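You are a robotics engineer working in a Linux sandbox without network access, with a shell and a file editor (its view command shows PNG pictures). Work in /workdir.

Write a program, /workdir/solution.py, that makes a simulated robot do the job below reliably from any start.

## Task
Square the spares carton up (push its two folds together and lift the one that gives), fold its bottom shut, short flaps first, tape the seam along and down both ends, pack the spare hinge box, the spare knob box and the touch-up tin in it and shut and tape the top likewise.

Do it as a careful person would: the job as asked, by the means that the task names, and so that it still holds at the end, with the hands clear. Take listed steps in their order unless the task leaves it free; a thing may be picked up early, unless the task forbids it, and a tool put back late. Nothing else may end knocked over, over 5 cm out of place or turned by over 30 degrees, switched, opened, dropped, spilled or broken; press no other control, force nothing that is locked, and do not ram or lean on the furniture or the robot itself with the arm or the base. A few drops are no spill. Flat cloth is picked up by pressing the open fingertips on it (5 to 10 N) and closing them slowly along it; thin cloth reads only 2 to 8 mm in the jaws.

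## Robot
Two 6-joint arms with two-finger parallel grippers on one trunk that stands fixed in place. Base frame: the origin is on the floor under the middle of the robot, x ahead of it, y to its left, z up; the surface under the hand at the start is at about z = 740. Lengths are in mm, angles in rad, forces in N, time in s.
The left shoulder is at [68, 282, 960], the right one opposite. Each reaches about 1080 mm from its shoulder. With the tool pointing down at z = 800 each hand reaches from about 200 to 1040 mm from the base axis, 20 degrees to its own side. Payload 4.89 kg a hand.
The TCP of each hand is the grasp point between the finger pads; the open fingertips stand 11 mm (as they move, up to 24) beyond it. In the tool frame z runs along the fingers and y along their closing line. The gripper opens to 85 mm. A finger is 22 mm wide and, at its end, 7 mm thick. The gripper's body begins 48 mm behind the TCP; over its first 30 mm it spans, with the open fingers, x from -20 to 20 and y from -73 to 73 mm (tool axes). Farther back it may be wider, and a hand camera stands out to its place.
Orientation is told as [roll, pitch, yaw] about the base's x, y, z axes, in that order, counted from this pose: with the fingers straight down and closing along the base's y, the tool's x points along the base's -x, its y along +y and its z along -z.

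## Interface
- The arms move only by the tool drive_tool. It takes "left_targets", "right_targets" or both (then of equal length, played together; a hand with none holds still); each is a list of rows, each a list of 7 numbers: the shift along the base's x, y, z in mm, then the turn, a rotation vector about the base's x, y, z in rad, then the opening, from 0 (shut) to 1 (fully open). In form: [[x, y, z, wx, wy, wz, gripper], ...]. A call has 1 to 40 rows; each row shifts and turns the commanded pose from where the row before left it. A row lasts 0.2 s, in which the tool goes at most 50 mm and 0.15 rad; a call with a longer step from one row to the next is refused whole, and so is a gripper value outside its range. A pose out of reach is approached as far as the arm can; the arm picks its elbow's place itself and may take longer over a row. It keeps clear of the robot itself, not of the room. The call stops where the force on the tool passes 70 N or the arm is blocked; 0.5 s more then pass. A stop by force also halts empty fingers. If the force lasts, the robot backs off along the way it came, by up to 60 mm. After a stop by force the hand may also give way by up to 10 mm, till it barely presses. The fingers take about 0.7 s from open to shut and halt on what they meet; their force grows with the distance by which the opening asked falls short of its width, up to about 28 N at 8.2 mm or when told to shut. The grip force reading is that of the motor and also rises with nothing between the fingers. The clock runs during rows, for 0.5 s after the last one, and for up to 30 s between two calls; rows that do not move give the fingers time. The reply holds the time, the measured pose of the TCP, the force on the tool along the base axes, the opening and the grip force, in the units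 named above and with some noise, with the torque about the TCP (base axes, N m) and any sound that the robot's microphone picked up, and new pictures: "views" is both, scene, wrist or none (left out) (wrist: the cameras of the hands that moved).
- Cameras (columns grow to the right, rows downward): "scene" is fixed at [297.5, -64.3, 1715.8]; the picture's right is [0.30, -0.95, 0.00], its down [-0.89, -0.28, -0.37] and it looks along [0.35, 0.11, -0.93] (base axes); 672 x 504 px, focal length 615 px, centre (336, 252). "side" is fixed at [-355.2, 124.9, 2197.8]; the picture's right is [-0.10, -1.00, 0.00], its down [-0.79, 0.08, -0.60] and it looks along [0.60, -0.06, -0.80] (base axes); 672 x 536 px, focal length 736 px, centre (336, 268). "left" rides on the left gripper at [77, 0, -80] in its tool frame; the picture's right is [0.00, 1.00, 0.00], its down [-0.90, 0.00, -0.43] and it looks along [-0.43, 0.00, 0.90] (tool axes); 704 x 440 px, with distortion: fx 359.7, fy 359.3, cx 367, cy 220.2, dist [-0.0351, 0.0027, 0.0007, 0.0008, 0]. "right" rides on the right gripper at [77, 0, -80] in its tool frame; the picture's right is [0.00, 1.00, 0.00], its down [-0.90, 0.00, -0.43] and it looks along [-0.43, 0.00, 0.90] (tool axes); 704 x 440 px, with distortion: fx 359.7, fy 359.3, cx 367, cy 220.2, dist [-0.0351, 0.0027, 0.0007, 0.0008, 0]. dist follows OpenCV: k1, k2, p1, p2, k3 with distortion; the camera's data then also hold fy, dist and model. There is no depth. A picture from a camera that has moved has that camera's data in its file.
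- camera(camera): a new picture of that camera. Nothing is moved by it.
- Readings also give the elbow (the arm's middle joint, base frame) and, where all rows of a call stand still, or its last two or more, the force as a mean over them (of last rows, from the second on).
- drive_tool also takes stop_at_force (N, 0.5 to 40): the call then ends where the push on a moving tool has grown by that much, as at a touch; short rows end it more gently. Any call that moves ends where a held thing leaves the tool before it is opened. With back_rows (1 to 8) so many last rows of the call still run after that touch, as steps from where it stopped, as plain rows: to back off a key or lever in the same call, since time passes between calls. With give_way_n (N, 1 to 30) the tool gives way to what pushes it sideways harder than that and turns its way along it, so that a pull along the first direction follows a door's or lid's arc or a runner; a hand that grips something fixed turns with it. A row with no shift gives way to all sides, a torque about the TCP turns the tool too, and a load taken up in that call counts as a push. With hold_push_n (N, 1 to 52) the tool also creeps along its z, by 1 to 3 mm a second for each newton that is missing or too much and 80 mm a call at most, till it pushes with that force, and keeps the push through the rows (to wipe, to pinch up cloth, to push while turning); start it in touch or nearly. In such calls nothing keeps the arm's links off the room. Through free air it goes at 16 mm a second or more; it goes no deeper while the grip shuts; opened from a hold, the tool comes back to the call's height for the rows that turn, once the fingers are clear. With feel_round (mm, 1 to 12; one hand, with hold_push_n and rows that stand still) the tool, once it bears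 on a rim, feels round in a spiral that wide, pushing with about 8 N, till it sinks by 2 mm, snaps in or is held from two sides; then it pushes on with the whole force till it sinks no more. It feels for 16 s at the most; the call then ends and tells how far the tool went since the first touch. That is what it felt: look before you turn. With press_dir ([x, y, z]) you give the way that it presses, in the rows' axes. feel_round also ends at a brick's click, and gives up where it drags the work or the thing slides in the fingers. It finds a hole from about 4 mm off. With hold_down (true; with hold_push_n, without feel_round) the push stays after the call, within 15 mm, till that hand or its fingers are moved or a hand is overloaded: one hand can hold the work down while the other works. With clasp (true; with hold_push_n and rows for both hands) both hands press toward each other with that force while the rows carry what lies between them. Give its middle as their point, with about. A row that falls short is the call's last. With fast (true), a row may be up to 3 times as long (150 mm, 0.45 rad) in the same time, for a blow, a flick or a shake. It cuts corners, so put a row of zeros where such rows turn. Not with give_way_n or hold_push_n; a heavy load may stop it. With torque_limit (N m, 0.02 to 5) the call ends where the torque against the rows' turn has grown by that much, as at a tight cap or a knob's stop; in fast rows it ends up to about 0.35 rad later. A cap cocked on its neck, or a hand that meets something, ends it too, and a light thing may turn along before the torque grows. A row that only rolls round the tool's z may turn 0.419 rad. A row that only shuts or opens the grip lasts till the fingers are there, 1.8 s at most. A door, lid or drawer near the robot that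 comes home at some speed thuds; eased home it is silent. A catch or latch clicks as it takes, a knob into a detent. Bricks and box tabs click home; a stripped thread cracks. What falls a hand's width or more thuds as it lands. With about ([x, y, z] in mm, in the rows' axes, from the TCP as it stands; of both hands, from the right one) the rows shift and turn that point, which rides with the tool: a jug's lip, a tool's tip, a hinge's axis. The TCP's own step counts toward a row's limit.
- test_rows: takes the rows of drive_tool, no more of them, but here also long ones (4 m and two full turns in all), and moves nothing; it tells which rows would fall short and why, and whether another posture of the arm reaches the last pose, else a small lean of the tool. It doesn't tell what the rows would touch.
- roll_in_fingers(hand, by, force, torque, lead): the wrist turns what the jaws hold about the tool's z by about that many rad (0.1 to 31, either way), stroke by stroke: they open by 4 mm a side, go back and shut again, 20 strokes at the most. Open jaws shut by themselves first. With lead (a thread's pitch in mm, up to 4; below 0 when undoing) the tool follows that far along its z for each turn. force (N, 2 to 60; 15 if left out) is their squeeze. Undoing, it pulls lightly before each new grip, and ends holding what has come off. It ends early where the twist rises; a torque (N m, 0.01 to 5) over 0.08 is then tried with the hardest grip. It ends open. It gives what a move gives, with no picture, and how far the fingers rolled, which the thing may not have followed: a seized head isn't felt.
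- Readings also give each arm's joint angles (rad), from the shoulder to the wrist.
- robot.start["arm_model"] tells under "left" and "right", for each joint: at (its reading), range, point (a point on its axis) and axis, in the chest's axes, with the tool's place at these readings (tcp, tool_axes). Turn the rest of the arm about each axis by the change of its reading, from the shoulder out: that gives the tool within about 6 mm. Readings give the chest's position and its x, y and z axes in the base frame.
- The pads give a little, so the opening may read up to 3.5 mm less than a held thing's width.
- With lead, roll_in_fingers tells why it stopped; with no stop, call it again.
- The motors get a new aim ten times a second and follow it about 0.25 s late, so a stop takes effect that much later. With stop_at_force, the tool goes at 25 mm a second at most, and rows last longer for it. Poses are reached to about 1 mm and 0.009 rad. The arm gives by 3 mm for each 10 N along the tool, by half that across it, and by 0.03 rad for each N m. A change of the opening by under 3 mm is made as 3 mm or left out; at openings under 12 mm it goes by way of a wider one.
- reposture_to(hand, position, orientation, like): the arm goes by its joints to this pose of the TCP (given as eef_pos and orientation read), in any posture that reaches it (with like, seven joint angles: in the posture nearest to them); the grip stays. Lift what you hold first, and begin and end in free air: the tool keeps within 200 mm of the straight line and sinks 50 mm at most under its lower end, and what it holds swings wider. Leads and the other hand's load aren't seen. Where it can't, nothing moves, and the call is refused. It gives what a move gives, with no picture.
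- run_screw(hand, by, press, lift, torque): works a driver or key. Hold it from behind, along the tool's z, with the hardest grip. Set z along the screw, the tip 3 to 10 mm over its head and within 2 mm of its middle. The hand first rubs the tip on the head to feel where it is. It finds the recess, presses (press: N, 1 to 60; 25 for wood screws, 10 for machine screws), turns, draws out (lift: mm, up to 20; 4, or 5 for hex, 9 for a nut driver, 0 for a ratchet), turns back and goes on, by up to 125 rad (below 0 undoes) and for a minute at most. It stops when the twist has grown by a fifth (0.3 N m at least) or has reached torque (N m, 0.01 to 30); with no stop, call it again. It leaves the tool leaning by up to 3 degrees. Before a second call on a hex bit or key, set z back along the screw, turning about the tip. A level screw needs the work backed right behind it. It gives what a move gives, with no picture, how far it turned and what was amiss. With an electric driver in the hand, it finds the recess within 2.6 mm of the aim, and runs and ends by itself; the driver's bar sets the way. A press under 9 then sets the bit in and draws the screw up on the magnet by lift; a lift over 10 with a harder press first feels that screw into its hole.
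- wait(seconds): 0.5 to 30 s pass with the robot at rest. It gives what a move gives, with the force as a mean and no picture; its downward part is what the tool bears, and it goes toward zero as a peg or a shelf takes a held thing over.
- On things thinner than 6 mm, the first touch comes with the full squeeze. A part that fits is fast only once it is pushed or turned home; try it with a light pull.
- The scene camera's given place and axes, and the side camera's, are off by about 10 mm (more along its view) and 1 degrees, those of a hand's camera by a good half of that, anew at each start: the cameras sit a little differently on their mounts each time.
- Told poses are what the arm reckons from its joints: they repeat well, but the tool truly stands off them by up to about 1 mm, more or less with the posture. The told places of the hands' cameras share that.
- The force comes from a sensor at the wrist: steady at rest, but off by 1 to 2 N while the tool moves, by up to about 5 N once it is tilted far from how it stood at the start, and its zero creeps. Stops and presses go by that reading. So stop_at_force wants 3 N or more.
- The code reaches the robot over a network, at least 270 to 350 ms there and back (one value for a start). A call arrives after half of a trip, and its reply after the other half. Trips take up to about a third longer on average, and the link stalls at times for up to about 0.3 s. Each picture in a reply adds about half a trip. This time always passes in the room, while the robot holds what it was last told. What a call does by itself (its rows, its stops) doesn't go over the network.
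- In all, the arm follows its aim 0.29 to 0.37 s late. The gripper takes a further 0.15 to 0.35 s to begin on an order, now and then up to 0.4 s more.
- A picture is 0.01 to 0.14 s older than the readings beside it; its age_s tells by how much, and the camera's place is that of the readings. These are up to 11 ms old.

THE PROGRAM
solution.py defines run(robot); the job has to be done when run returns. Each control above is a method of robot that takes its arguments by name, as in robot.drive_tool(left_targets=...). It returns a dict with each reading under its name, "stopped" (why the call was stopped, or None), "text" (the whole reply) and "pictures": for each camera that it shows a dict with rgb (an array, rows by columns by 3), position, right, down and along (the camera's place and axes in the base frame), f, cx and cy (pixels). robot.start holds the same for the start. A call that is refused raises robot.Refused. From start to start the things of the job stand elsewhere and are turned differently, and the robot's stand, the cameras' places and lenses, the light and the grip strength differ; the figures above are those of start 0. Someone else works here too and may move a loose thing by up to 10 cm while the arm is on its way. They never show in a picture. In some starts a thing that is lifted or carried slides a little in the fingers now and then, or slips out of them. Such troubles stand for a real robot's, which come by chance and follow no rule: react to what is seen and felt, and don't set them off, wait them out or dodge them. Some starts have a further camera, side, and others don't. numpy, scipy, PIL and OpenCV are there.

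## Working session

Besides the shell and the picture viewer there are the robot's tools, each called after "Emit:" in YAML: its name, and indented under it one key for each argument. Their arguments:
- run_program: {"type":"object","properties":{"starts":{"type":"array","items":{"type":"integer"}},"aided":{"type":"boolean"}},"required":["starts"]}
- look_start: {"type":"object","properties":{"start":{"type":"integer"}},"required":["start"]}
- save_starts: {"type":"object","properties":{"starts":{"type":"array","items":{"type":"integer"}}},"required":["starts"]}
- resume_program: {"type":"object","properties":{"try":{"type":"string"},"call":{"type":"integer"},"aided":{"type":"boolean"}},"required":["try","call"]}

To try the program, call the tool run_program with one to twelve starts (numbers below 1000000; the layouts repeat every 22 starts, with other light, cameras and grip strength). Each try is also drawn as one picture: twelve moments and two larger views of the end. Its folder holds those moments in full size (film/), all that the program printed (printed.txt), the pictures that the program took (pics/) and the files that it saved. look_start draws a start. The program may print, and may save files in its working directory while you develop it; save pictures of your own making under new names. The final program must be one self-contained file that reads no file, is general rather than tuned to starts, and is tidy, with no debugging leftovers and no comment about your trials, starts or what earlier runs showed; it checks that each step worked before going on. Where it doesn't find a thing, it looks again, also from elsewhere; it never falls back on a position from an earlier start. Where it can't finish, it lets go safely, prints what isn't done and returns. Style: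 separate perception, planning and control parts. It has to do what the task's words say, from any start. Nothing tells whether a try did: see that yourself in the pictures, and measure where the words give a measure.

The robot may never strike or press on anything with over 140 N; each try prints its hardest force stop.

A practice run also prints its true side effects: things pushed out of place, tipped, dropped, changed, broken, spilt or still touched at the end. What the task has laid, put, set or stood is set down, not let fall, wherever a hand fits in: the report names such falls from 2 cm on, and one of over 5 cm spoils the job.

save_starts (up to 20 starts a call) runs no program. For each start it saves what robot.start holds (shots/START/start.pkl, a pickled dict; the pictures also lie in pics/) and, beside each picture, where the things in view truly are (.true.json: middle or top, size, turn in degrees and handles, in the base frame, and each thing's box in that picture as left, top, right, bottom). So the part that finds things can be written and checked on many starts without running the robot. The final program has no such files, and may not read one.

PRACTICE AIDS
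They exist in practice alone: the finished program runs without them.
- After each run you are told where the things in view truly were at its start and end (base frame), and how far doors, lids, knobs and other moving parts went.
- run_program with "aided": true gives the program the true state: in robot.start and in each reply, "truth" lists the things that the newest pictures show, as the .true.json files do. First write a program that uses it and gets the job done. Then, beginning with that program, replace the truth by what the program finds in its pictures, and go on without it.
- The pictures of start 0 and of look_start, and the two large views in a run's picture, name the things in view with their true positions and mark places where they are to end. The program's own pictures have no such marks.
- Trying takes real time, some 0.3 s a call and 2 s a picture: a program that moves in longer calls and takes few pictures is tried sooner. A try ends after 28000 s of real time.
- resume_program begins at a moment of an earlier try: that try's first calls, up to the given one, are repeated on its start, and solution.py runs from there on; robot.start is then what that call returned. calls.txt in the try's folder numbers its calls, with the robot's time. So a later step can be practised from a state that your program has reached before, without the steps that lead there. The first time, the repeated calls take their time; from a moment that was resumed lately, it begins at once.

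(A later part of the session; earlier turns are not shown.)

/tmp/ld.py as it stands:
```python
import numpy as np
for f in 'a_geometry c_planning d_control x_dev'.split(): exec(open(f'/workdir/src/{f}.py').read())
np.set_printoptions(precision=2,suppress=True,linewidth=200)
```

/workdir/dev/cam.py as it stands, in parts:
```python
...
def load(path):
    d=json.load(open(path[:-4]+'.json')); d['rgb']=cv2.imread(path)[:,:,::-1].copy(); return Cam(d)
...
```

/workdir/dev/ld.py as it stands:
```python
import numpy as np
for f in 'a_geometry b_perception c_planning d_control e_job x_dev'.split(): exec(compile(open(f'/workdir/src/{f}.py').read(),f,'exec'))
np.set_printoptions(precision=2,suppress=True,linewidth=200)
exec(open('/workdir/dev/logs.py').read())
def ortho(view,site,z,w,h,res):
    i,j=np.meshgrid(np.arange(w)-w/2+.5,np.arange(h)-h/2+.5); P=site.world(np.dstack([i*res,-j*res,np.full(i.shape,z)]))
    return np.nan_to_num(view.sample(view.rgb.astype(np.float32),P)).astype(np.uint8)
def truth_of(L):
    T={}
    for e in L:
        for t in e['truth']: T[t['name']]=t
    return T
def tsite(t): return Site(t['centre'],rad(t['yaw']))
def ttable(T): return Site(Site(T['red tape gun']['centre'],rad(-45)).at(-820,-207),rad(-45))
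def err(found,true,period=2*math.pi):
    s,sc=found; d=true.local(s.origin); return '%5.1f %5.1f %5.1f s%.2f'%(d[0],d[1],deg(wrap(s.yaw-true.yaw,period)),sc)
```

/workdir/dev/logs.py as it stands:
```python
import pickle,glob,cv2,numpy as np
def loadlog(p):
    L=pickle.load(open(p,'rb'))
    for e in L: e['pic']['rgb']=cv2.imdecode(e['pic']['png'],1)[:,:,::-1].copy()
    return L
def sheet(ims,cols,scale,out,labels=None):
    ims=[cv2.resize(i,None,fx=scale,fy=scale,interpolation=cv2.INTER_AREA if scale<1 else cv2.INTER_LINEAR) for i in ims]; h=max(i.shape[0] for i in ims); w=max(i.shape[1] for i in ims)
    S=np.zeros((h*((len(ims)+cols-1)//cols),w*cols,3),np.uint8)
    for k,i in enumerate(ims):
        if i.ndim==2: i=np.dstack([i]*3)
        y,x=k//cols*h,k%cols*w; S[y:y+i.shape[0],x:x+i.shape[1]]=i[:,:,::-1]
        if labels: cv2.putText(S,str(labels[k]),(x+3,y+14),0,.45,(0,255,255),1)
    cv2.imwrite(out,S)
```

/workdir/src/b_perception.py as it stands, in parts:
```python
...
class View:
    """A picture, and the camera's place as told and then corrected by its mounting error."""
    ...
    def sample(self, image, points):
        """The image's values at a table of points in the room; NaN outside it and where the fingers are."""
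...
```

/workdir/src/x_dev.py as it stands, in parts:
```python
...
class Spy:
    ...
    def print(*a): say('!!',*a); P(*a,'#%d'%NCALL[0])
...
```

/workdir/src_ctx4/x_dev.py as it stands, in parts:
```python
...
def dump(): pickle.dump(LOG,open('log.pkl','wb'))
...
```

View /workdir/v/a.png

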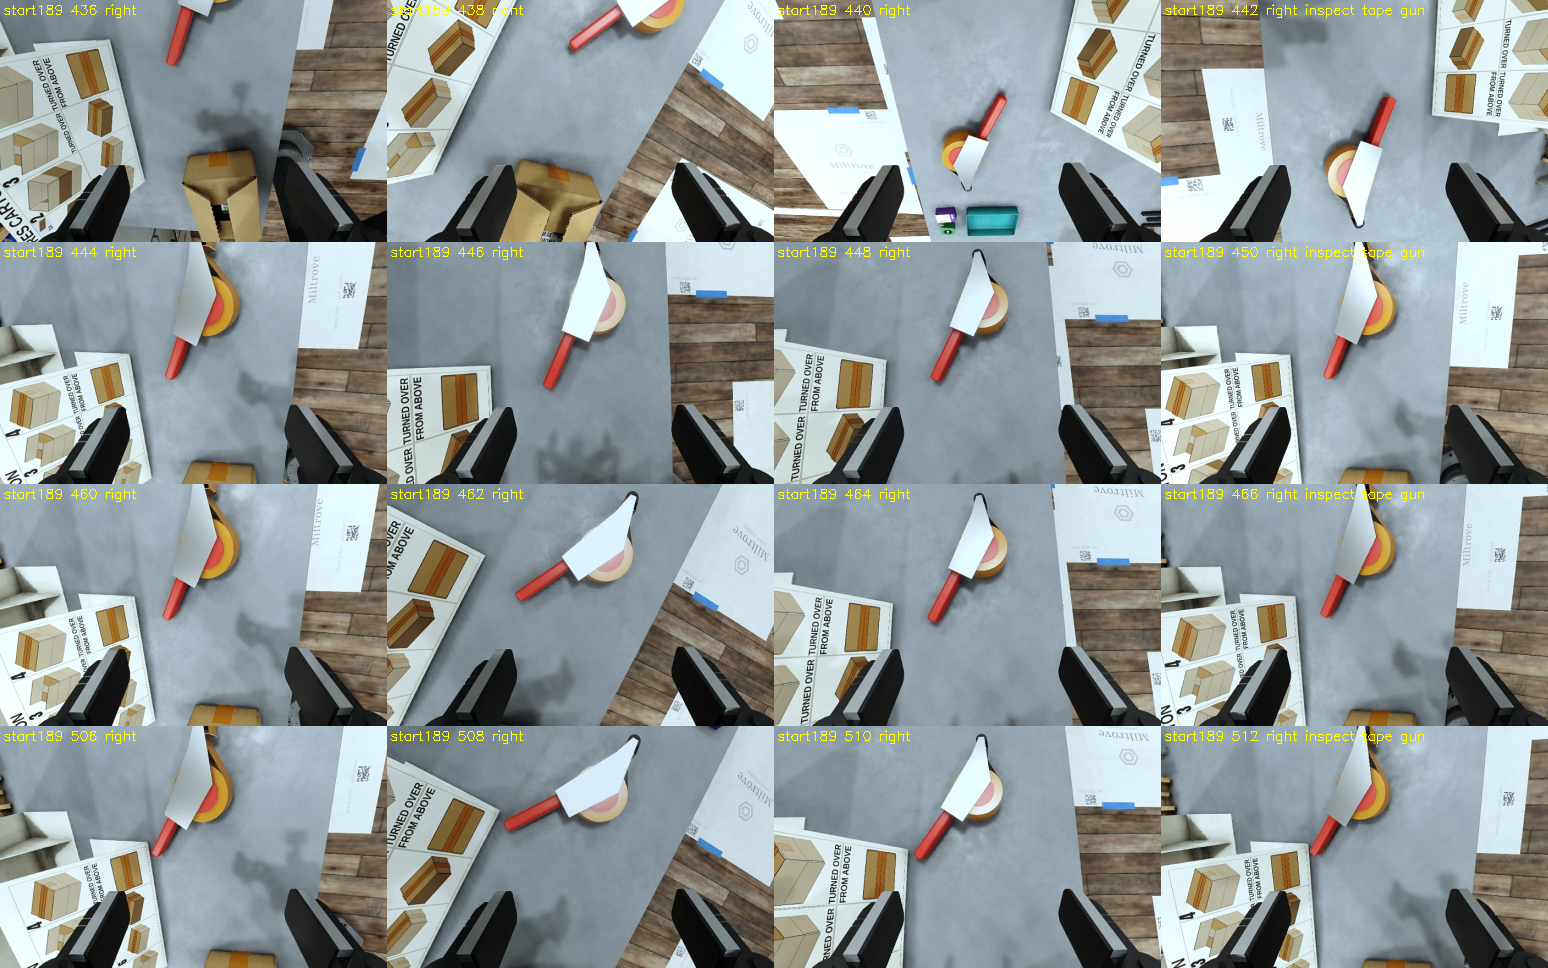

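```bash
cd /workdir && cat > dev/bodyset.py <<'E'
# collects all logged inspections with truth -> /tmp/bodyset.pkl
import pickle,glob,numpy as np
S=[]
for p in sorted(glob.glob('/workdir/runs/0[3-9]*_start*/log.pkl')):
    try: L=pickle.load(open(p,'rb'))
    except Exception: continue
    for i,e in enumerate(L):
        if e['tag'].startswith('inspect') and 'boards' in e:
            name=e['tag'][8:]; F=[e]
            for f in L[max(0,i-3):i][::-1]:
                if f['tag'] or f['cam']!=e['cam']: break
                F.append(f)
            t=[t for f in F for t in f['truth'] if t['name'].endswith(name)]
            if t: S.append(dict(id=p.split('/')[-2]+':%d'%e['n'],name=name,F=[(f['cam'],f['pic'],f['error']) for f in F],boards=e['boards'],pose=e['pose'],truth=t[0]))
pickle.dump(S,open('/tmp/bodyset.pkl','wb'))
import collections; print(collections.Counter((s['name'],round(s['truth']['tilt']/30)*30) for s in S))
E
python3 dev/bodyset.py; cat > /tmp/t15.py <<'E'
exec(open('/workdir/dev/ld.py').read())
S=pickle.load(open('/tmp/bodyset.pkl','rb')); ims=[]
for s in S:
    if s['name']=='tape gun' and s['truth']['tilt']>170 and np.linalg.norm(s['pose'][0]-s['truth']['centre'])<6:
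        p,R=s['pose']; print(s['id'])
        for cam,pic,er in s['F'][:2]:
            pic=dict(pic,rgb=cv2.imdecode(pic['png'],1)[:,:,::-1].copy()); v=View(cam,pic,er)
            i,j=np.meshgrid(np.arange(340)-170.,np.arange(160)-80.); P=p+np.dstack([i,-j,np.full(i.shape,-28.)])@R.T
            im=np.nan_to_num(v.sample(v.rgb.astype(np.float32),P)).astype(np.uint8); im[::20,::20]=(0,255,0); im[80,:]=im[80,:]//2; im[:,170]=im[:,170]//2; ims.append(im)
sheet(ims[:6],2,2.0,'v/a.png')
E
python3 /tmp/t15.py
```

```text
Counter({('tape gun', 0): 67, ('touch-up tin', 0): 58, ('spare knob box', 0): 39, ('spare hinge box', 0): 37, ('tape gun', 180): 18, ('tape gun', 90): 13, ('spare knob box', 180): 5, ('spare knob box', 90): 1})
050_start189:442
050_start189:458
050_start189:607
050_start189:624
```

View /workdir/v/a.png

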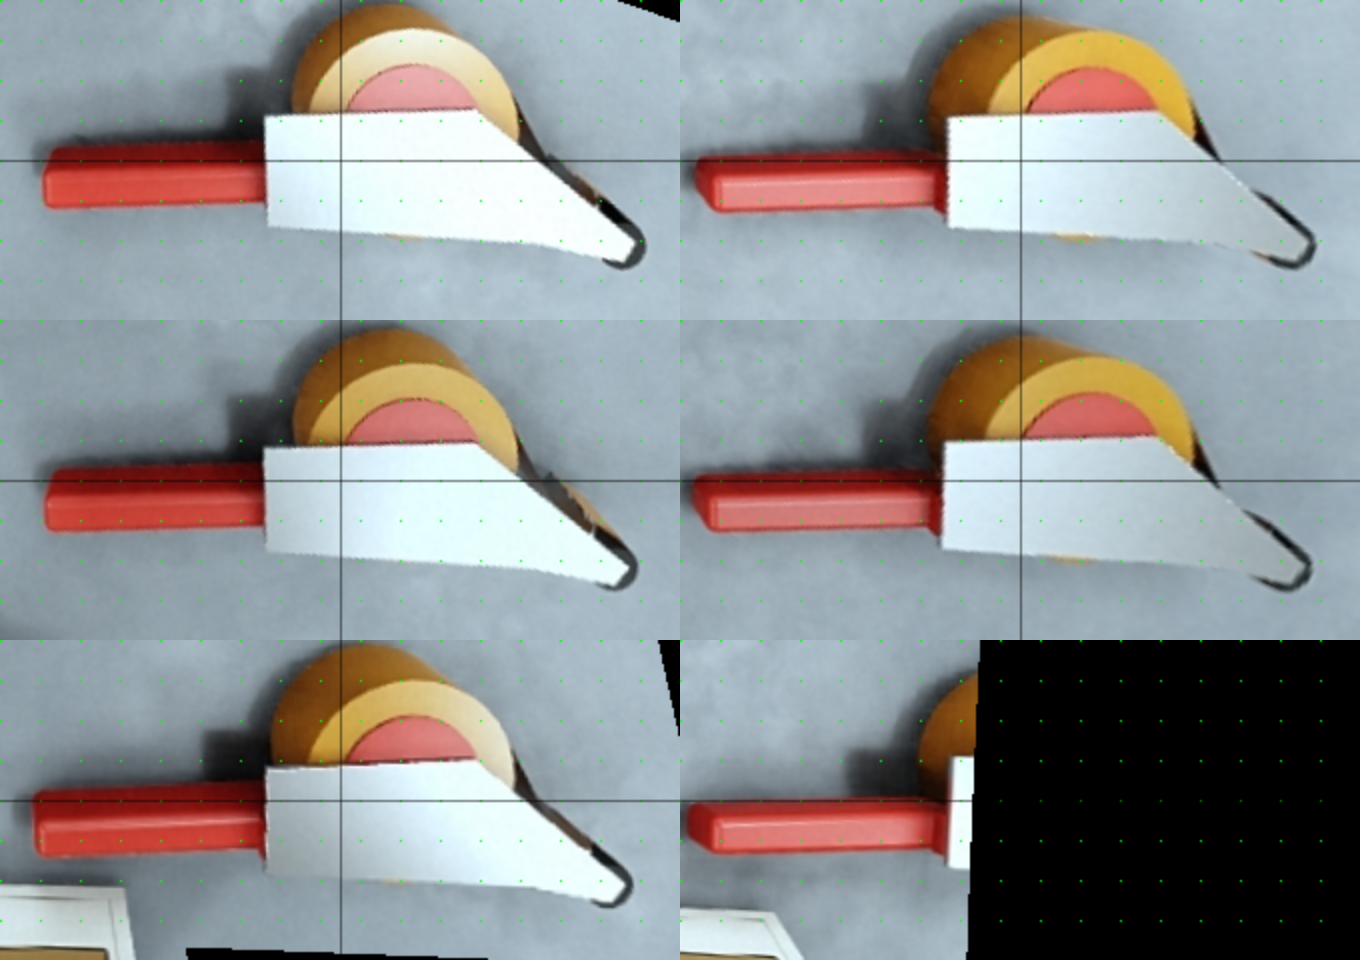

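```bash
cd /workdir; wc -l src/*.py; cat src/a_geometry.py
```

```text
   237 src/a_geometry.py
   582 src/b_perception.py
   834 src/c_planning.py
   597 src/d_control.py
   578 src/e_job.py
   100 src/x_dev.py
  2928 total
"""Square a flat carton up, shut and tape its bottom, pack three things, shut and tape its top.

The file has five parts: geometry, perception, planning, control and the job itself.
Lengths are in mm, forces in N, and angles in rad unless a name or comment says degrees.
"""
import contextlib
import functools
import itertools
import math
from typing import NamedTuple, Optional

import cv2
import numpy as np
from scipy.optimize import least_squares
from scipy.spatial.transform import Rotation

# ======================================================================================
# Geometry
# ======================================================================================

X, Y, Z = np.eye(3)
HANDS = ("left", "right")
TABLE_Z = 740.0
TOOL_DOWN = np.diag([-1.0, 1.0, -1.0])  # the tool's axes at orientation [0, 0, 0]
rad = math.radians

# The carton, measured between its creases.
LENGTH, WIDTH, BOARD = 240.0, 170.0, 3.5
SHORT_CREASE, LONG_CREASE = 47.0, 51.0  # from the middle of the walls
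FLAP = 85.0
HALF_OPEN = LONG_CREASE + FLAP  # from the middle of the walls to the edge of an open flap
HALF_SHUT = LONG_CREASE + BOARD  # ... to the outside of a shut one
HALF_WIDE = WIDTH / 2 + BOARD

# The tape gun, from its middle: x from the handle to the nose, z up as it lies on its side.
ROLLER, ROLLER_RADIUS = np.array([141.5, -50.5, 0.0]), 12.0
ROLL, ROLL_RADIUS, ROLL_HEIGHT = np.array([36.6, 10.0, 0.0]), 54.0, 54.0
HANDLE, HANDLE_WIDTH = np.array([-56.0, -16.5, 0.0]), 23.3
GUN_STANDING = -np.array([0.769, 0.639, 0.0])  # which way is up when it stands on its roll and its roller

LEAFLET = np.array([210.0, 96.0, 265.0])  # it stands like a tent: half its width, half its spread, its height


class Thing(NamedTuple):
    """Something that lies loose on the table."""
    name: str
    length: float
    width: float
    height: float
    middle: float = 0.0  # how far its middle lies along its length from its frame's origin
    hand: str = "left"  # the hand that deals with it


HINGE_BOX = Thing("spare hinge box", 100.0, 54.0, 40.0)
KNOB_BOX = Thing("spare knob box", 85.0, 52.0, 40.0)
TIN = Thing("touch-up tin", 52.0, 52.0, 42.0)
ITEMS = (HINGE_BOX, KNOB_BOX, TIN)
GUN = Thing("tape gun", 307.0, 125.0, 58.0, hand="right")
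CARTON = Thing("carton", LENGTH + WIDTH, 2 * HALF_OPEN, 12.0, WIDTH / 2)  # as it lies flat


class Form(NamedTuple):
    """How the opened carton is at one stage of the job. Angles are in degrees."""
    middle: float  # the height of the middle of its walls
    top: float
    upper: tuple = (0, 0)  # how far the short and the long flaps are bent in
    lower: tuple = (0, 0)
    lying: bool = False  # on a long wall, with the upper flaps toward the robot
    skew: float = 90.0  # between its walls


SPRUNG, SHUT = (90, 46), (90, 90)
TUBES = tuple(Form(HALF_WIDE, 7 + WIDTH * math.sin(rad(skew)), lying=True, skew=skew) for skew in range(40, 80, 5))
UPTURNED_OPEN = Form(HALF_OPEN, 2 * HALF_OPEN)
UPTURNED_FOLDED = UPTURNED_OPEN._replace(upper=SPRUNG)
UPTURNED_SHUT = Form(HALF_OPEN, HALF_OPEN + HALF_SHUT, upper=SHUT)
ON_ITS_SIDE = Form(HALF_WIDE, 2 * HALF_WIDE, lower=SHUT, lying=True)
UPRIGHT_OPEN = Form(HALF_SHUT, HALF_SHUT + HALF_OPEN, lower=SHUT)
UPRIGHT_FOLDED = UPRIGHT_OPEN._replace(upper=SPRUNG)
UPRIGHT_SHUT = Form(HALF_SHUT, 2 * HALF_SHUT, SHUT, SHUT)


class Trouble(Exception):
    """A step did not work."""


def other_hand(hand):
    return HANDS[1 - HANDS.index(hand)]


def unit(v):
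    v = np.asarray(v, float)
    return v / np.linalg.norm(v)


def turn(axis, angle):
    return turn_by(unit(axis) * angle)


def turn_by(vector):
    return Rotation.from_rotvec(vector).as_matrix()


def turn_between(R_from, R_to):
    """The rotation vector that takes one orientation to another."""
    return Rotation.from_matrix(R_to @ R_from.T).as_rotvec()


def turn_onto(a, b):
    """The shortest turn that takes one direction to another."""
    return Rotation.align_vectors([b], [a])[0].as_matrix()


def angle_between(a, b):
    return math.acos(np.clip(unit(a) @ unit(b), -1, 1))


def axes(z, x):
    """The orientation with this z axis, and its x axis as near to the given one as can be."""
    z = unit(z)
    x = unit(x - z * (x @ z))
    return np.column_stack([x, np.cross(z, x), z])


def wrap(angle, period=2 * math.pi):
    return (angle + period / 2) % period - period / 2


class Pose(NamedTuple):
    """A tool's or thing's place and axes, and the opening of a tool's fingers (None: as it is)."""
    p: np.ndarray
    R: np.ndarray
    g: Optional[float] = None

    def moved(self, shift):
        return self._replace(p=self.p + shift)

    def at_height(self, z):
        return self.moved(Z * (z - self.p[2]))

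    def backed(self, distance):
        return self.moved(-self.R[:, 2] * distance)

    def opened(self, g):
        return self._replace(g=g)

    def then(self, inner):
        """A pose given in this pose's frame, in the frame that this one is given in."""
        return Pose(self.p + self.R @ inner.p, self.R @ inner.R, inner.g)

    def inverse(self):
        return Pose(-self.p @ self.R, self.R.T)


class Site:
    """A frame on the table top. e1 points along its yaw, e2 to the left of that."""

    def __init__(self, origin, yaw):
        self.origin = np.array([origin[0], origin[1], TABLE_Z])
        self.yaw = float(yaw)
        self.e1 = np.array([math.cos(yaw), math.sin(yaw), 0.0])
        self.e2 = np.cross(Z, self.e1)
        self.R = np.column_stack([self.e1, self.e2, Z])

    def at(self, a, b, z=0.0):
        return self.origin + self.e1 * a + self.e2 * b + Z * z

    def world(self, points):
        return self.origin + np.asarray(points, float) @ self.R.T

    def local(self, points):
        return (np.asarray(points, float) - self.origin) @ self.R

    def shifted(self, a, b, yaw=0.0):
        return Site(self.at(a, b), self.yaw + yaw)

    def towards(self, other, share):
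        return Site(self.origin + (other.origin - self.origin) * share,
                    self.yaw + wrap(other.yaw - self.yaw) * share)

    def distance(self, other):
        return float(np.linalg.norm(self.origin - other.origin))

    def is_near(self, other, distance, degrees):
        return self.distance(other) <= distance and abs(wrap(self.yaw - other.yaw)) <= rad(degrees)


def flat_pose(thing, site, foot=0.0):
    """The pose of a thing's middle as it lies flat at a site, this high over the table."""
    return Pose(site.at(thing.middle, 0, foot + thing.height / 2), site.R)


def site_under(pose):
    return Site(pose.p, math.atan2(pose.R[1, 0], pose.R[0, 0]))


class Block(NamedTuple):
    """A box to keep clear of."""
    middle: np.ndarray
    R: np.ndarray
    half: np.ndarray

    @staticmethod
    def on(site, low, high):
        low, high = np.array(low, float), np.array(high, float)
        return Block(site.world((low + high) / 2), site.R, (high - low) / 2)

    def gap(self, spheres):
        d = np.abs((spheres[:, :3] - self.middle) @ self.R) - self.half
        outside = np.linalg.norm(np.maximum(d, 0), axis=1) + np.minimum(d.max(axis=1), 0)
        return float((outside - spheres[:, 3]).min())

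    def depths(self, eye, rays):
        """How far each ray from a point goes before it meets the box; infinite if it passes."""
        walls = (np.outer((-1, 1), self.half)[:, None] - (eye - self.middle) @ self.R) / (rays @ self.R + 1e-9)
        near, far = walls.min(axis=0).max(axis=1), walls.max(axis=0).min(axis=1)
        return np.where((0 < near) & (near < far), near, np.inf)


def carton_panels(form):
    """The outer faces of the carton's walls and flaps in its site's frame, four corners each."""
    foot = np.array([[-LENGTH, -WIDTH, 0], [LENGTH, -WIDTH, 0]]) / 2
    corners = np.vstack([foot, foot[::-1] + turn(Z, rad(form.skew)) @ X * WIDTH])
    panels = []
    for side, (a, b) in enumerate(zip(corners, np.roll(corners, -1, axis=0))):
        along = unit(b - a)
        out, crease = np.cross(along, Z), SHORT_CREASE if side % 2 else LONG_CREASE
        ends = np.array([a - along * 2, b + along * 2]) + out * BOARD
        panels.append([*(ends - Z * crease), *(ends[::-1] + Z * crease)])
        for up, bends in ((Z, form.upper), (-Z, form.lower)):
            bend = rad(bends[1 - side % 2])
            root = np.array([a, b]) + up * crease + (out * math.cos(bend) + up * math.sin(bend)) * BOARD
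            panels.append([*root, *(root[::-1] + (up * math.cos(bend) - out * math.sin(bend)) * FLAP)])
    roll = turn(X, math.pi / 2) if form.lying else np.eye(3)
    return np.array(panels) @ roll.T + Z * form.middle
```

```bash
cd /workdir; cat src/b_perception.py | head -420
```

```text
# ======================================================================================
# Perception: cameras
# ======================================================================================

def _blurred(image, sigma):
    return cv2.GaussianBlur(image, (0, 0), sigma)


def _warmth(r, b):
    return (r - b) / (r + b + 20)


def _redness(r, g, b):
    return np.minimum(r + b - 2 * g, r - b) / (r + g + b + 30)


def _blueness(r, g, b):
    return (b - np.maximum(r, g)) / (r + g + b + 30)


def _greenness(r, g, b):
    return (g - np.maximum(r, b)) / (r + g + b + 30)


def _verdict(measure, no, yes):
    """-1 where a measure says no, 1 where it says yes, and a ramp between."""
    return np.clip(2 * (measure - no) / (yes - no) - 1, -1, 1)


def _table_tint(r, g, b):
    """Likeness to the grey that most of the picture's middle greys have."""
    grey = (np.abs(_warmth(r, b)) < 0.12) & (g > 85) & (g < 200)
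    light, warmth = np.log(g + 10), _warmth(r, b)
    off = np.hypot((light - np.median(light[grey])) / 0.3, (warmth - np.median(warmth[grey])) / 0.1)
    return -2 * np.clip(off - 0.5, 0, 1)


def _print_paint(r, g, b):
    """Likeness to a label or a lid: without colour, and bright or full of fine contrast."""
    light = np.log(g + 15)
    detail = _blurred(np.abs(_blurred(light, 0.8) - _blurred(light, 3)), 2)
    colour = np.maximum(np.abs(_warmth(r, b)), 2 * _greenness(r, g, b))
    lively = np.maximum(_verdict(detail, 0.015, 0.06), _verdict(g, 175, 215))
    return np.minimum(_verdict(colour, 0.28, 0.14), np.maximum(lively, -0.4))


TINTS = {
    "table": _table_tint,
    "warm": lambda r, g, b: _warmth(r, b),
    "amber": lambda r, g, b: _warmth(r, b) + np.log((r + 4) / (g + 4)),
    "white": lambda r, g, b: 4 * np.log(np.minimum(np.minimum(r, g), b) + 15),
    "card": lambda r, g, b: 7 * np.clip(_warmth(r, b), 0.04, 0.32),
    "red": lambda r, g, b: 9 * np.clip(_redness(r, g, b), 0.03, 0.25),
    "blue": lambda r, g, b: 11 * np.clip(_blueness(r, g, b), 0.03, 0.21),
    "green": lambda r, g, b: 11 * np.clip(_greenness(r, g, b), 0.01, 0.19),
    "red paint": lambda r, g, b: _verdict(_redness(r, g, b), 0.04, 0.18),
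    "red stripe": lambda r, g, b: _verdict(_redness(r, g, b), 0.0, 0.13),
    "blue paint": lambda r, g, b: _verdict(_blueness(r, g, b), 0.04, 0.12),
    "green paint": lambda r, g, b: _verdict(_greenness(r, g, b), 0.02, 0.08),
    "tape": lambda r, g, b: 0.4 * _verdict(_warmth(r, b), 0.25, 0.6),
    "print": _print_paint,
}


@functools.lru_cache(maxsize=44)
def tint_image(view, name, blur):
    if blur:
        return _blurred(tint_image(view, name, 0), blur)
    return TINTS[name](*cv2.split(view.rgb.astype(np.float32)))


class View:
    """A picture, and the camera's place as told and then corrected by its mounting error."""

    def __init__(self, camera, picture, error=np.zeros(6)):
        self.camera, self.picture = camera, picture
        self.rgb = np.asarray(picture["rgb"])
        told = Rotation.from_matrix(np.column_stack([picture["right"], picture["down"], picture["along"]])).as_matrix()
        self.position = np.array(picture["position"], float) + told @ error[:3]
        self.R = told @ Rotation.from_rotvec(error[3:]).as_matrix()
        fx, fy = picture["f"], picture.get("fy", picture["f"])
        self.K = np.array([[fx, 0, picture["cx"]], [0, fy, picture["cy"]], [0, 0, 1]])
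        self.dist = np.array(picture.get("dist", np.zeros(5)), float)

    def tint(self, name, blur=0.7):
        """How much each pixel has of a colour; at a clear edge it steps by 1 to 2."""
        return tint_image(self, name, round(blur, 1))

    def directions(self, pixels):
        """Where these pixels look, in the camera's own axes."""
        flat = cv2.undistortPoints(np.asarray(pixels, float).reshape(-1, 1, 2), self.K, self.dist).reshape(-1, 2)
        rays = np.column_stack([flat, np.ones(len(flat))])
        return rays / np.linalg.norm(rays, axis=1, keepdims=True)

    def sees(self, points):
        return np.isfinite(self.sample(self.tint("warm"), points[None])[0])

    def sample(self, image, points):
        """The image's values at a table of points in the room; NaN outside it and where the fingers are."""
        local = (points - self.position).astype(np.float32) @ self.R.astype(np.float32)
        depth = np.maximum(local[..., 2], 1.0)
        x, y = np.clip(local[..., 0] / depth, -2, 2), np.clip(local[..., 1] / depth, -2, 2)
        (k1, k2, p1, p2, k3), r2 = self.dist.astype(np.float32), x * x + y * y
        stretch = 1 + r2 * (k1 + r2 * (k2 + r2 * k3))
        u = self.K[0, 0] * (x * stretch + 2 * p1 * x * y + p2 * (r2 + 2 * x * x)) + self.K[0, 2]
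        v = self.K[1, 1] * (y * stretch + 2 * p2 * x * y + p1 * (r2 + 2 * y * y)) + self.K[1, 2]
        if self.camera in HANDS:
            u[(y > 0.08) & (np.abs(x) > 0.29)] = -9
        return cv2.remap(image, u.astype(np.float32), v.astype(np.float32), cv2.INTER_LINEAR,
                         borderValue=(math.nan,) * 4)


def matched_rays(views):
    """Pairs of rays that see the same spot: (index of a view, its rays, index of another, its rays)."""
    sift, matcher, spots = cv2.SIFT_create(1500), cv2.BFMatcher(), []
    for view in views:
        points, looks = sift.detectAndCompute(cv2.cvtColor(view.rgb, cv2.COLOR_RGB2GRAY), None)
        spots.append((view.directions([point.pt for point in points]), looks) if len(points) > 1 else None)
    for i, j in itertools.combinations([k for k, found in enumerate(spots) if found], 2):
        good = [best for best, second in matcher.knnMatch(spots[i][1], spots[j][1], k=2)
                if best.distance < 0.8 * second.distance]
        a, b = spots[i][0][[m.queryIdx for m in good]], spots[j][0][[m.trainIdx for m in good]]
        miss, distance = ray_miss(views[i], a, views[j], b)
        keep = (np.abs(miss) < 0.06) & (distance > 180)
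        if keep.sum() >= 8:
            yield i, a[keep], j, b[keep]


def ray_miss(view_a, a, view_b, b):
    """By what angle pairs of rays miss each other, and how far from the nearer camera they come closest."""
    a, b, base = a @ view_a.R.T, b @ view_b.R.T, view_b.position - view_a.position
    normal = np.cross(a, b)
    area = (normal * normal).sum(axis=1) + 1e-9
    distances = [(np.cross(base, ray) * normal).sum(axis=1) / area for ray in (b, a)]
    return normal @ base / np.sqrt(area) / np.hypot(*distances), np.minimum(*distances)


def mounting_errors(views):
    """How each hand's camera sits off its told place: the correction under which its rays meet."""
    pairs, scale = list(matched_rays(views)), np.tile([5.0, 5.0, 5.0, 0.01, 0.01, 0.01], 2)

    def misses(values):
        errors = dict(zip(HANDS, (values * scale).reshape(2, 6)))
        fixed = [View(view.camera, view.picture, errors[view.camera]) for view in views]
        return np.concatenate([ray_miss(fixed[i], a, fixed[j], b)[0] / 0.001 for i, a, j, b in pairs] + [values * 0.5])

    values = np.zeros(12)
    for tolerance in (8.0, 3.0, 1.0):
        values = least_squares(misses, values, loss="cauchy", f_scale=tolerance).x
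    for hand in HANDS:
        if sum(len(a) for i, a, j, _ in pairs if views[i].camera == views[j].camera == hand) < 100:
            raise Trouble(f"the {hand} hand's camera sees too little to be calibrated")
    return dict(zip(HANDS, (values * scale).reshape(2, 6)))


class Eyes:
    """Takes pictures, and knows how the hands' cameras sit on their mounts."""

    def __init__(self, robot):
        self.robot, self.errors = robot, {}
        self.fixed_cameras = [camera for camera in ("scene", "side") if camera in robot.start["pictures"]]

    def view(self, camera):
        picture = self.robot.camera(camera=camera)["pictures"][camera]
        return View(camera, picture, self.errors.get(camera, np.zeros(6)))

    def calibrate(self, views):
        """Learns the mounting errors from these views and returns them corrected."""
        self.errors = mounting_errors(views)
        return [View(view.camera, view.picture, self.errors[view.camera]) for view in views]


# ======================================================================================
# Perception: finding things by their outlines
# ======================================================================================

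class Edge(NamedTuple):
    """Points along an edge in a thing's own frame, and the ways from them in which a tint falls off."""
    tint: str
    points: np.ndarray
    outward: np.ndarray


class Shape(NamedTuple):
    """A thing's edges, how coarsely it can be searched for, and the score from which it counts as seen."""
    edges: list
    grain: float
    enough: float

    def seen_from(self, view, site):
        return self.edges

    def lifted(self, height):
        return self._replace(edges=[edge._replace(points=edge.points + Z * height) for edge in self.edges])


CARTON_SEEN = 0.4  # the score from which the opened carton counts as seen


class Solid(NamedTuple):
    """A shape of card panels (four corners each), whose outline depends on where it is seen from."""
    panels: np.ndarray
    grain: float = 9.0

    def hides(self, eye, points):
        """Whether the lines of sight to these points meet a panel."""
        corner, a, b = (self.panels[:, 0], self.panels[:, 1] - self.panels[:, 0], self.panels[:, 3] - self.panels[:, 0])
        normal, rays = np.cross(a, b), points - eye
        share = ((corner - eye) * normal).sum(axis=1) / (rays @ normal.T + 1e-9)
        spots, inside = eye + rays[:, None] * share[..., None] - corner, True
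        for side in (a, b):
            length = np.linalg.norm(side, axis=1)
            inside &= np.abs((spots * side).sum(axis=2) / length - length / 2) < length / 2 + 2
        return inside.any(axis=1)

    def seen_from(self, view, site):
        eye, points, outward = site.local(view.position), [], []
        for panel in self.panels:
            for a, b in zip(panel, np.roll(panel, 1, axis=0)):
                across = unit(np.cross(b - a, a - eye))
                edge = line("card", a, b, across * np.sign(across @ (a - panel.mean(axis=0))),
                            round(np.linalg.norm(b - a) / 16))
                points.append(edge.points)
                outward.append(edge.outward)
        points, outward = np.vstack(points), np.vstack(outward)
        keep = ~self.hides(eye, points + 4 * outward) & self.hides(eye, points - 4 * outward)
        keep &= view.sees(site.world(points))
        return [Edge("card", points[keep], outward[keep])] if keep.any() else []


def line(tint, a, b, outward, count):
    points = np.linspace(a, b, 2 * count + 1)[1::2]
    return Edge(tint, points, np.tile(np.asarray(outward, float), (count, 1)))


def joined(*edges):
    return Edge(edges[0].tint, np.vstack([e.points for e in edges]), np.vstack([e.outward for e in edges]))


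def rectangle(tint, low, high, z, counts):
    (x0, y0), (x1, y1) = low, high
    return joined(*(line(tint, (x0, y, z), (x1, y, z), out, counts[0]) for y, out in ((y0, -Y), (y1, Y))),
                  *(line(tint, (x, y0, z), (x, y1, z), out, counts[1]) for x, out in ((x0, -X), (x1, X))))


def circle(tint, middle, radius, count, sign=1):
    angles = np.arange(count) * 2 * math.pi / count
    outward = np.column_stack([np.cos(angles), np.sin(angles), np.zeros(count)])
    return Edge(tint, middle + outward * radius, outward * sign)


def box_shape(item, band_tint):
    """The label on a box's top: a coloured band along one side, the rest white."""
    a, b, band = item.length / 2, item.width / 2, item.width * 0.24
    return Shape([rectangle("white", (-a, -b), (a, band), item.height, (9, 7)),
                  rectangle(band_tint, (-a, band), (a, b), item.height, (9, 1))], 5.0, 0.48)


def lid_shape(item):
    """A tin's rim, and the dark groove round its lid."""
    top = Z * item.height
    return Shape([joined(circle("white", top, 25.5, 24), circle("white", top, 22.0, 24, -1),
                         circle("white", top, 19.0, 24))], 1.5, 0.47)


TABLE_SHAPE = Shape([joined(*(edge for along, out in ((X, -Y), (Y, -X)) for edge in (
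    line("table", along * 20, along * 200, out, 16), line("table", along * 20, along * 650, out, 24),
    line("table", along * -15, along * -130, -out, 16))))], 10.0, 0.25)  # the edges must end at the corner
LEAFLET_SHAPE = Shape([joined(line("white", LEAFLET * (-1, -1, 0), LEAFLET * (1, -1, 0), -Y, 24),
                              *(line("white", LEAFLET * (side, -1, 0), LEAFLET * (side, 0, 1), X * side, 16)
                                for side in (-1, 1)))], 8.0, 0.25)
SHAPES = {
    HINGE_BOX: box_shape(HINGE_BOX, "blue"),
    KNOB_BOX: box_shape(KNOB_BOX, "green"),
    TIN: lid_shape(TIN),
    GUN: Shape([joined(circle("red", ROLL + Z * 54, 36.5, 24),
                       rectangle("red", (-152.5, -27.5), (-23, -5.5), 42, (14, 4)))], 7.0, 0.55),
    CARTON: Shape([joined(*(edge for side in (-1, 1) for edge in (
        line("card", (-117, side * 55, 7), (-117, side * HALF_OPEN, 7), -X, 12),
        line("card", (291, side * 55, 9), (291, side * HALF_OPEN, 9), X, 12),
        line("card", (-117, side * HALF_OPEN, 5), (48, side * HALF_OPEN, 5), Y * side, 10),
        line("card", (54, side * HALF_OPEN, 14), (291, side * HALF_OPEN, 14), Y * side, 14))))], 12.0, 0.4),
}
FAINT = 0.75  # a sighting with this share of the needed score is worth a closer look
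SWINGS = {HINGE_BOX: math.pi, KNOB_BOX: math.pi, TIN: 0.0, GUN: math.pi, CARTON: rad(70)}  # of the yaws to try


def pixel_size(view, edge, place):
    middle = np.array([place[0], place[1], TABLE_Z + edge.points[:, 2].mean()])
    return float(np.linalg.norm(middle - view.position)) / view.K[0, 0]


def outline_scores(sights, places, spread, gain=1.0):
    """How well pairs of a view and an edge bear out each place (x, y, yaw): 1 if all of the edges show.

    Each edge point is judged by the tint at this distance to either side of it.
    """
    if len(places) > 4000:
        return np.concatenate([outline_scores(sights, part, spread, gain)
                               for part in np.array_split(places, len(places) // 2000)])
    x, y, yaw = places.T[:, :, None].astype(np.float32)
    c, s = np.cos(yaw), np.sin(yaw)

    def tints(view, edge, side):
        a, b, z = (edge.points + edge.outward * side * spread).T.astype(np.float32)
        points = np.stack(np.broadcast_arrays(x + c * a - s * b, y + s * a + c * b, TABLE_Z + z), axis=-1)
        blur = max(0.7, 0.35 * spread / pixel_size(view, edge, places.mean(axis=0)))
        return view.sample(view.tint(edge.tint, blur), points)

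    steps = np.hstack([tints(view, edge, -1) - tints(view, edge, 1) for view, edge in sights])
    return np.nan_to_num(np.tanh(gain * steps)).mean(axis=1)


class Sighting(NamedTuple):
    site: Site
    score: float


def locate(views, shape, near, reach, swing):
    """The best place for a shape within reach (along e1, along e2) and swing (of yaw) of a site."""
    sights = [(view, edge) for view in views for edge in shape.seen_from(view, near)]
    if not sights:
        return Sighting(near, 0.0)
    size = max(np.linalg.norm(edge.points[:, :2], axis=1).max() for _, edge in sights)

    def grid(extents, step):
        ranges = [np.linspace(-extent, extent, 2 * math.ceil(extent * scale / step) + 1)
                  for extent, scale in zip(extents, (1, 1, size))]
        return np.array(np.meshgrid(*ranges)).reshape(3, -1).T

    places = grid((*np.broadcast_to(reach, 2), swing), 1.4 * shape.grain)
    places = places @ near.R.T + (*near.origin[:2], near.yaw)
    scores, found = outline_scores(sights, places, shape.grain), []
    for _ in range(6):
        place = places[np.argmax(scores)]
        scores[np.linalg.norm((places - place) * (1, 1, size), axis=1) < 3 * shape.grain] = -1
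        finest = min(shape.grain, max(1.0, 1.5 * min(pixel_size(*sight, place) for sight in sights)))
        for step in shape.grain * 0.6 ** np.arange(1, math.log(0.15 * finest / shape.grain, 0.6) + 1):
            nearby = place + grid((2 * step, 2 * step, 2 * step / size * (swing > 0)), step * 1.01)
            place = nearby[np.argmax(outline_scores(sights, nearby, max(finest, 1.3 * step), 0.4))]
        found.append((outline_scores(sights, place[None], min(shape.grain, 2 * finest))[0], tuple(place)))
    score, place = max(found)
    return Sighting(Site(place[:2], wrap(place[2])), float(score))


def search(view, thing, table):
    """The best place for a thing anywhere on the part of the table that a view from above shows."""
    sight = view.R[:, 2]
    middle = Site(view.position + sight * (TABLE_Z - view.position[2]) / sight[2], table.yaw)
    return locate([view], SHAPES[thing], middle, 300, SWINGS[thing])


def locate_carton(views, forms, near):
    """The one of these forms that the views bear out best, and its sighting."""
    found = []
    for form in forms:
        shape = Solid(carton_panels(form))
        site = locate(views, shape, near, 120, rad(25)).site
        found.append((form, locate(views, shape, site, 1, 0.01)))
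    return max(found, key=lambda entry: entry[1].score)


def bare_stretches(views, site, middle):
    """The names of the parts of the seam that show no tape: it is deeper in colour than card, or gleams white."""
    top, end, bare = middle + HALF_SHUT, LENGTH / 2 + BOARD, []
    parts = {"the right end": ((end, 0, top - 10), (end, 0, top - 48), X, 8),
             "the top": ((end - 5, 0, top), (5 - end, 0, top), Z, 24),
             "the left end": ((-end, 0, top - 10), (-end, 0, top - 48), -X, 8)}
    for name, part in parts.items():
        edge, depths = line("amber", *part), []
        for view in views:
            if (site.local(view.position) - edge.points[0]) @ edge.outward[0] > 0:
                points = site.world(edge.points[:, None] + np.outer([-12, -7, 7, 12, -42, -36, 36, 42], Y))
                amber = view.sample(view.tint(edge.tint), points)
                depths.append(np.abs(amber[:, :4] - amber[:, 4:].mean(axis=1, keepdims=True)).mean(axis=1))
        trace_tape(name, depths)
        depth = np.nan_to_num(depths or [[0.0]]).max(axis=0)
        if depth.min() < 0.08 or np.median(depth) < 0.17:
            bare.append(name)
    return bare


# ======================================================================================
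# Perception: finding things in any pose by their colours
# ======================================================================================

class Patch(NamedTuple):
    """Evenly spread points on the part of a thing that has one tint, and their normals, from the thing's middle."""
    tint: str
    points: np.ndarray
    normals: np.ndarray


def _spread(low, high, step):
    return np.linspace(low, high, 2 * max(1, round((high - low) / step)) + 1)[1::2]


def cuboid_skin(low, high, step):
    """Points on a cuboid's faces, each followed by its normal."""
    rows = []
    for axis, (bound, sign) in itertools.product(range(3), ((low, -1), (high, 1))):
        ranges = [[bound[k]] if k == axis else _spread(low[k], high[k], step) for k in range(3)]
        rows += [(*point, *np.eye(3)[axis] * sign) for point in itertools.product(*ranges)]
    return np.array(rows)


def cylinder_skin(middle, radius, height, step):
    """Points on an upright cylinder's wall and ends, each followed by its normal."""
    def ring(r):
        return [turn(Z, angle) @ X for angle in _spread(0, 2 * math.pi, step / r)]

    rows = [(*(middle + out * radius + Z * z), *out)
            for out in ring(radius) for z in _spread(-height / 2, height / 2, step)]
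    rows += [(*(middle + out * r + up * height / 2), *up)
             for r in _spread(0, radius, step) for out in ring(r) for up in (Z, -Z)]
    return np.array(rows)


def patch(tint, skin):
    skin = np.random.default_rng(0).permutation(skin).astype(np.float32)
```

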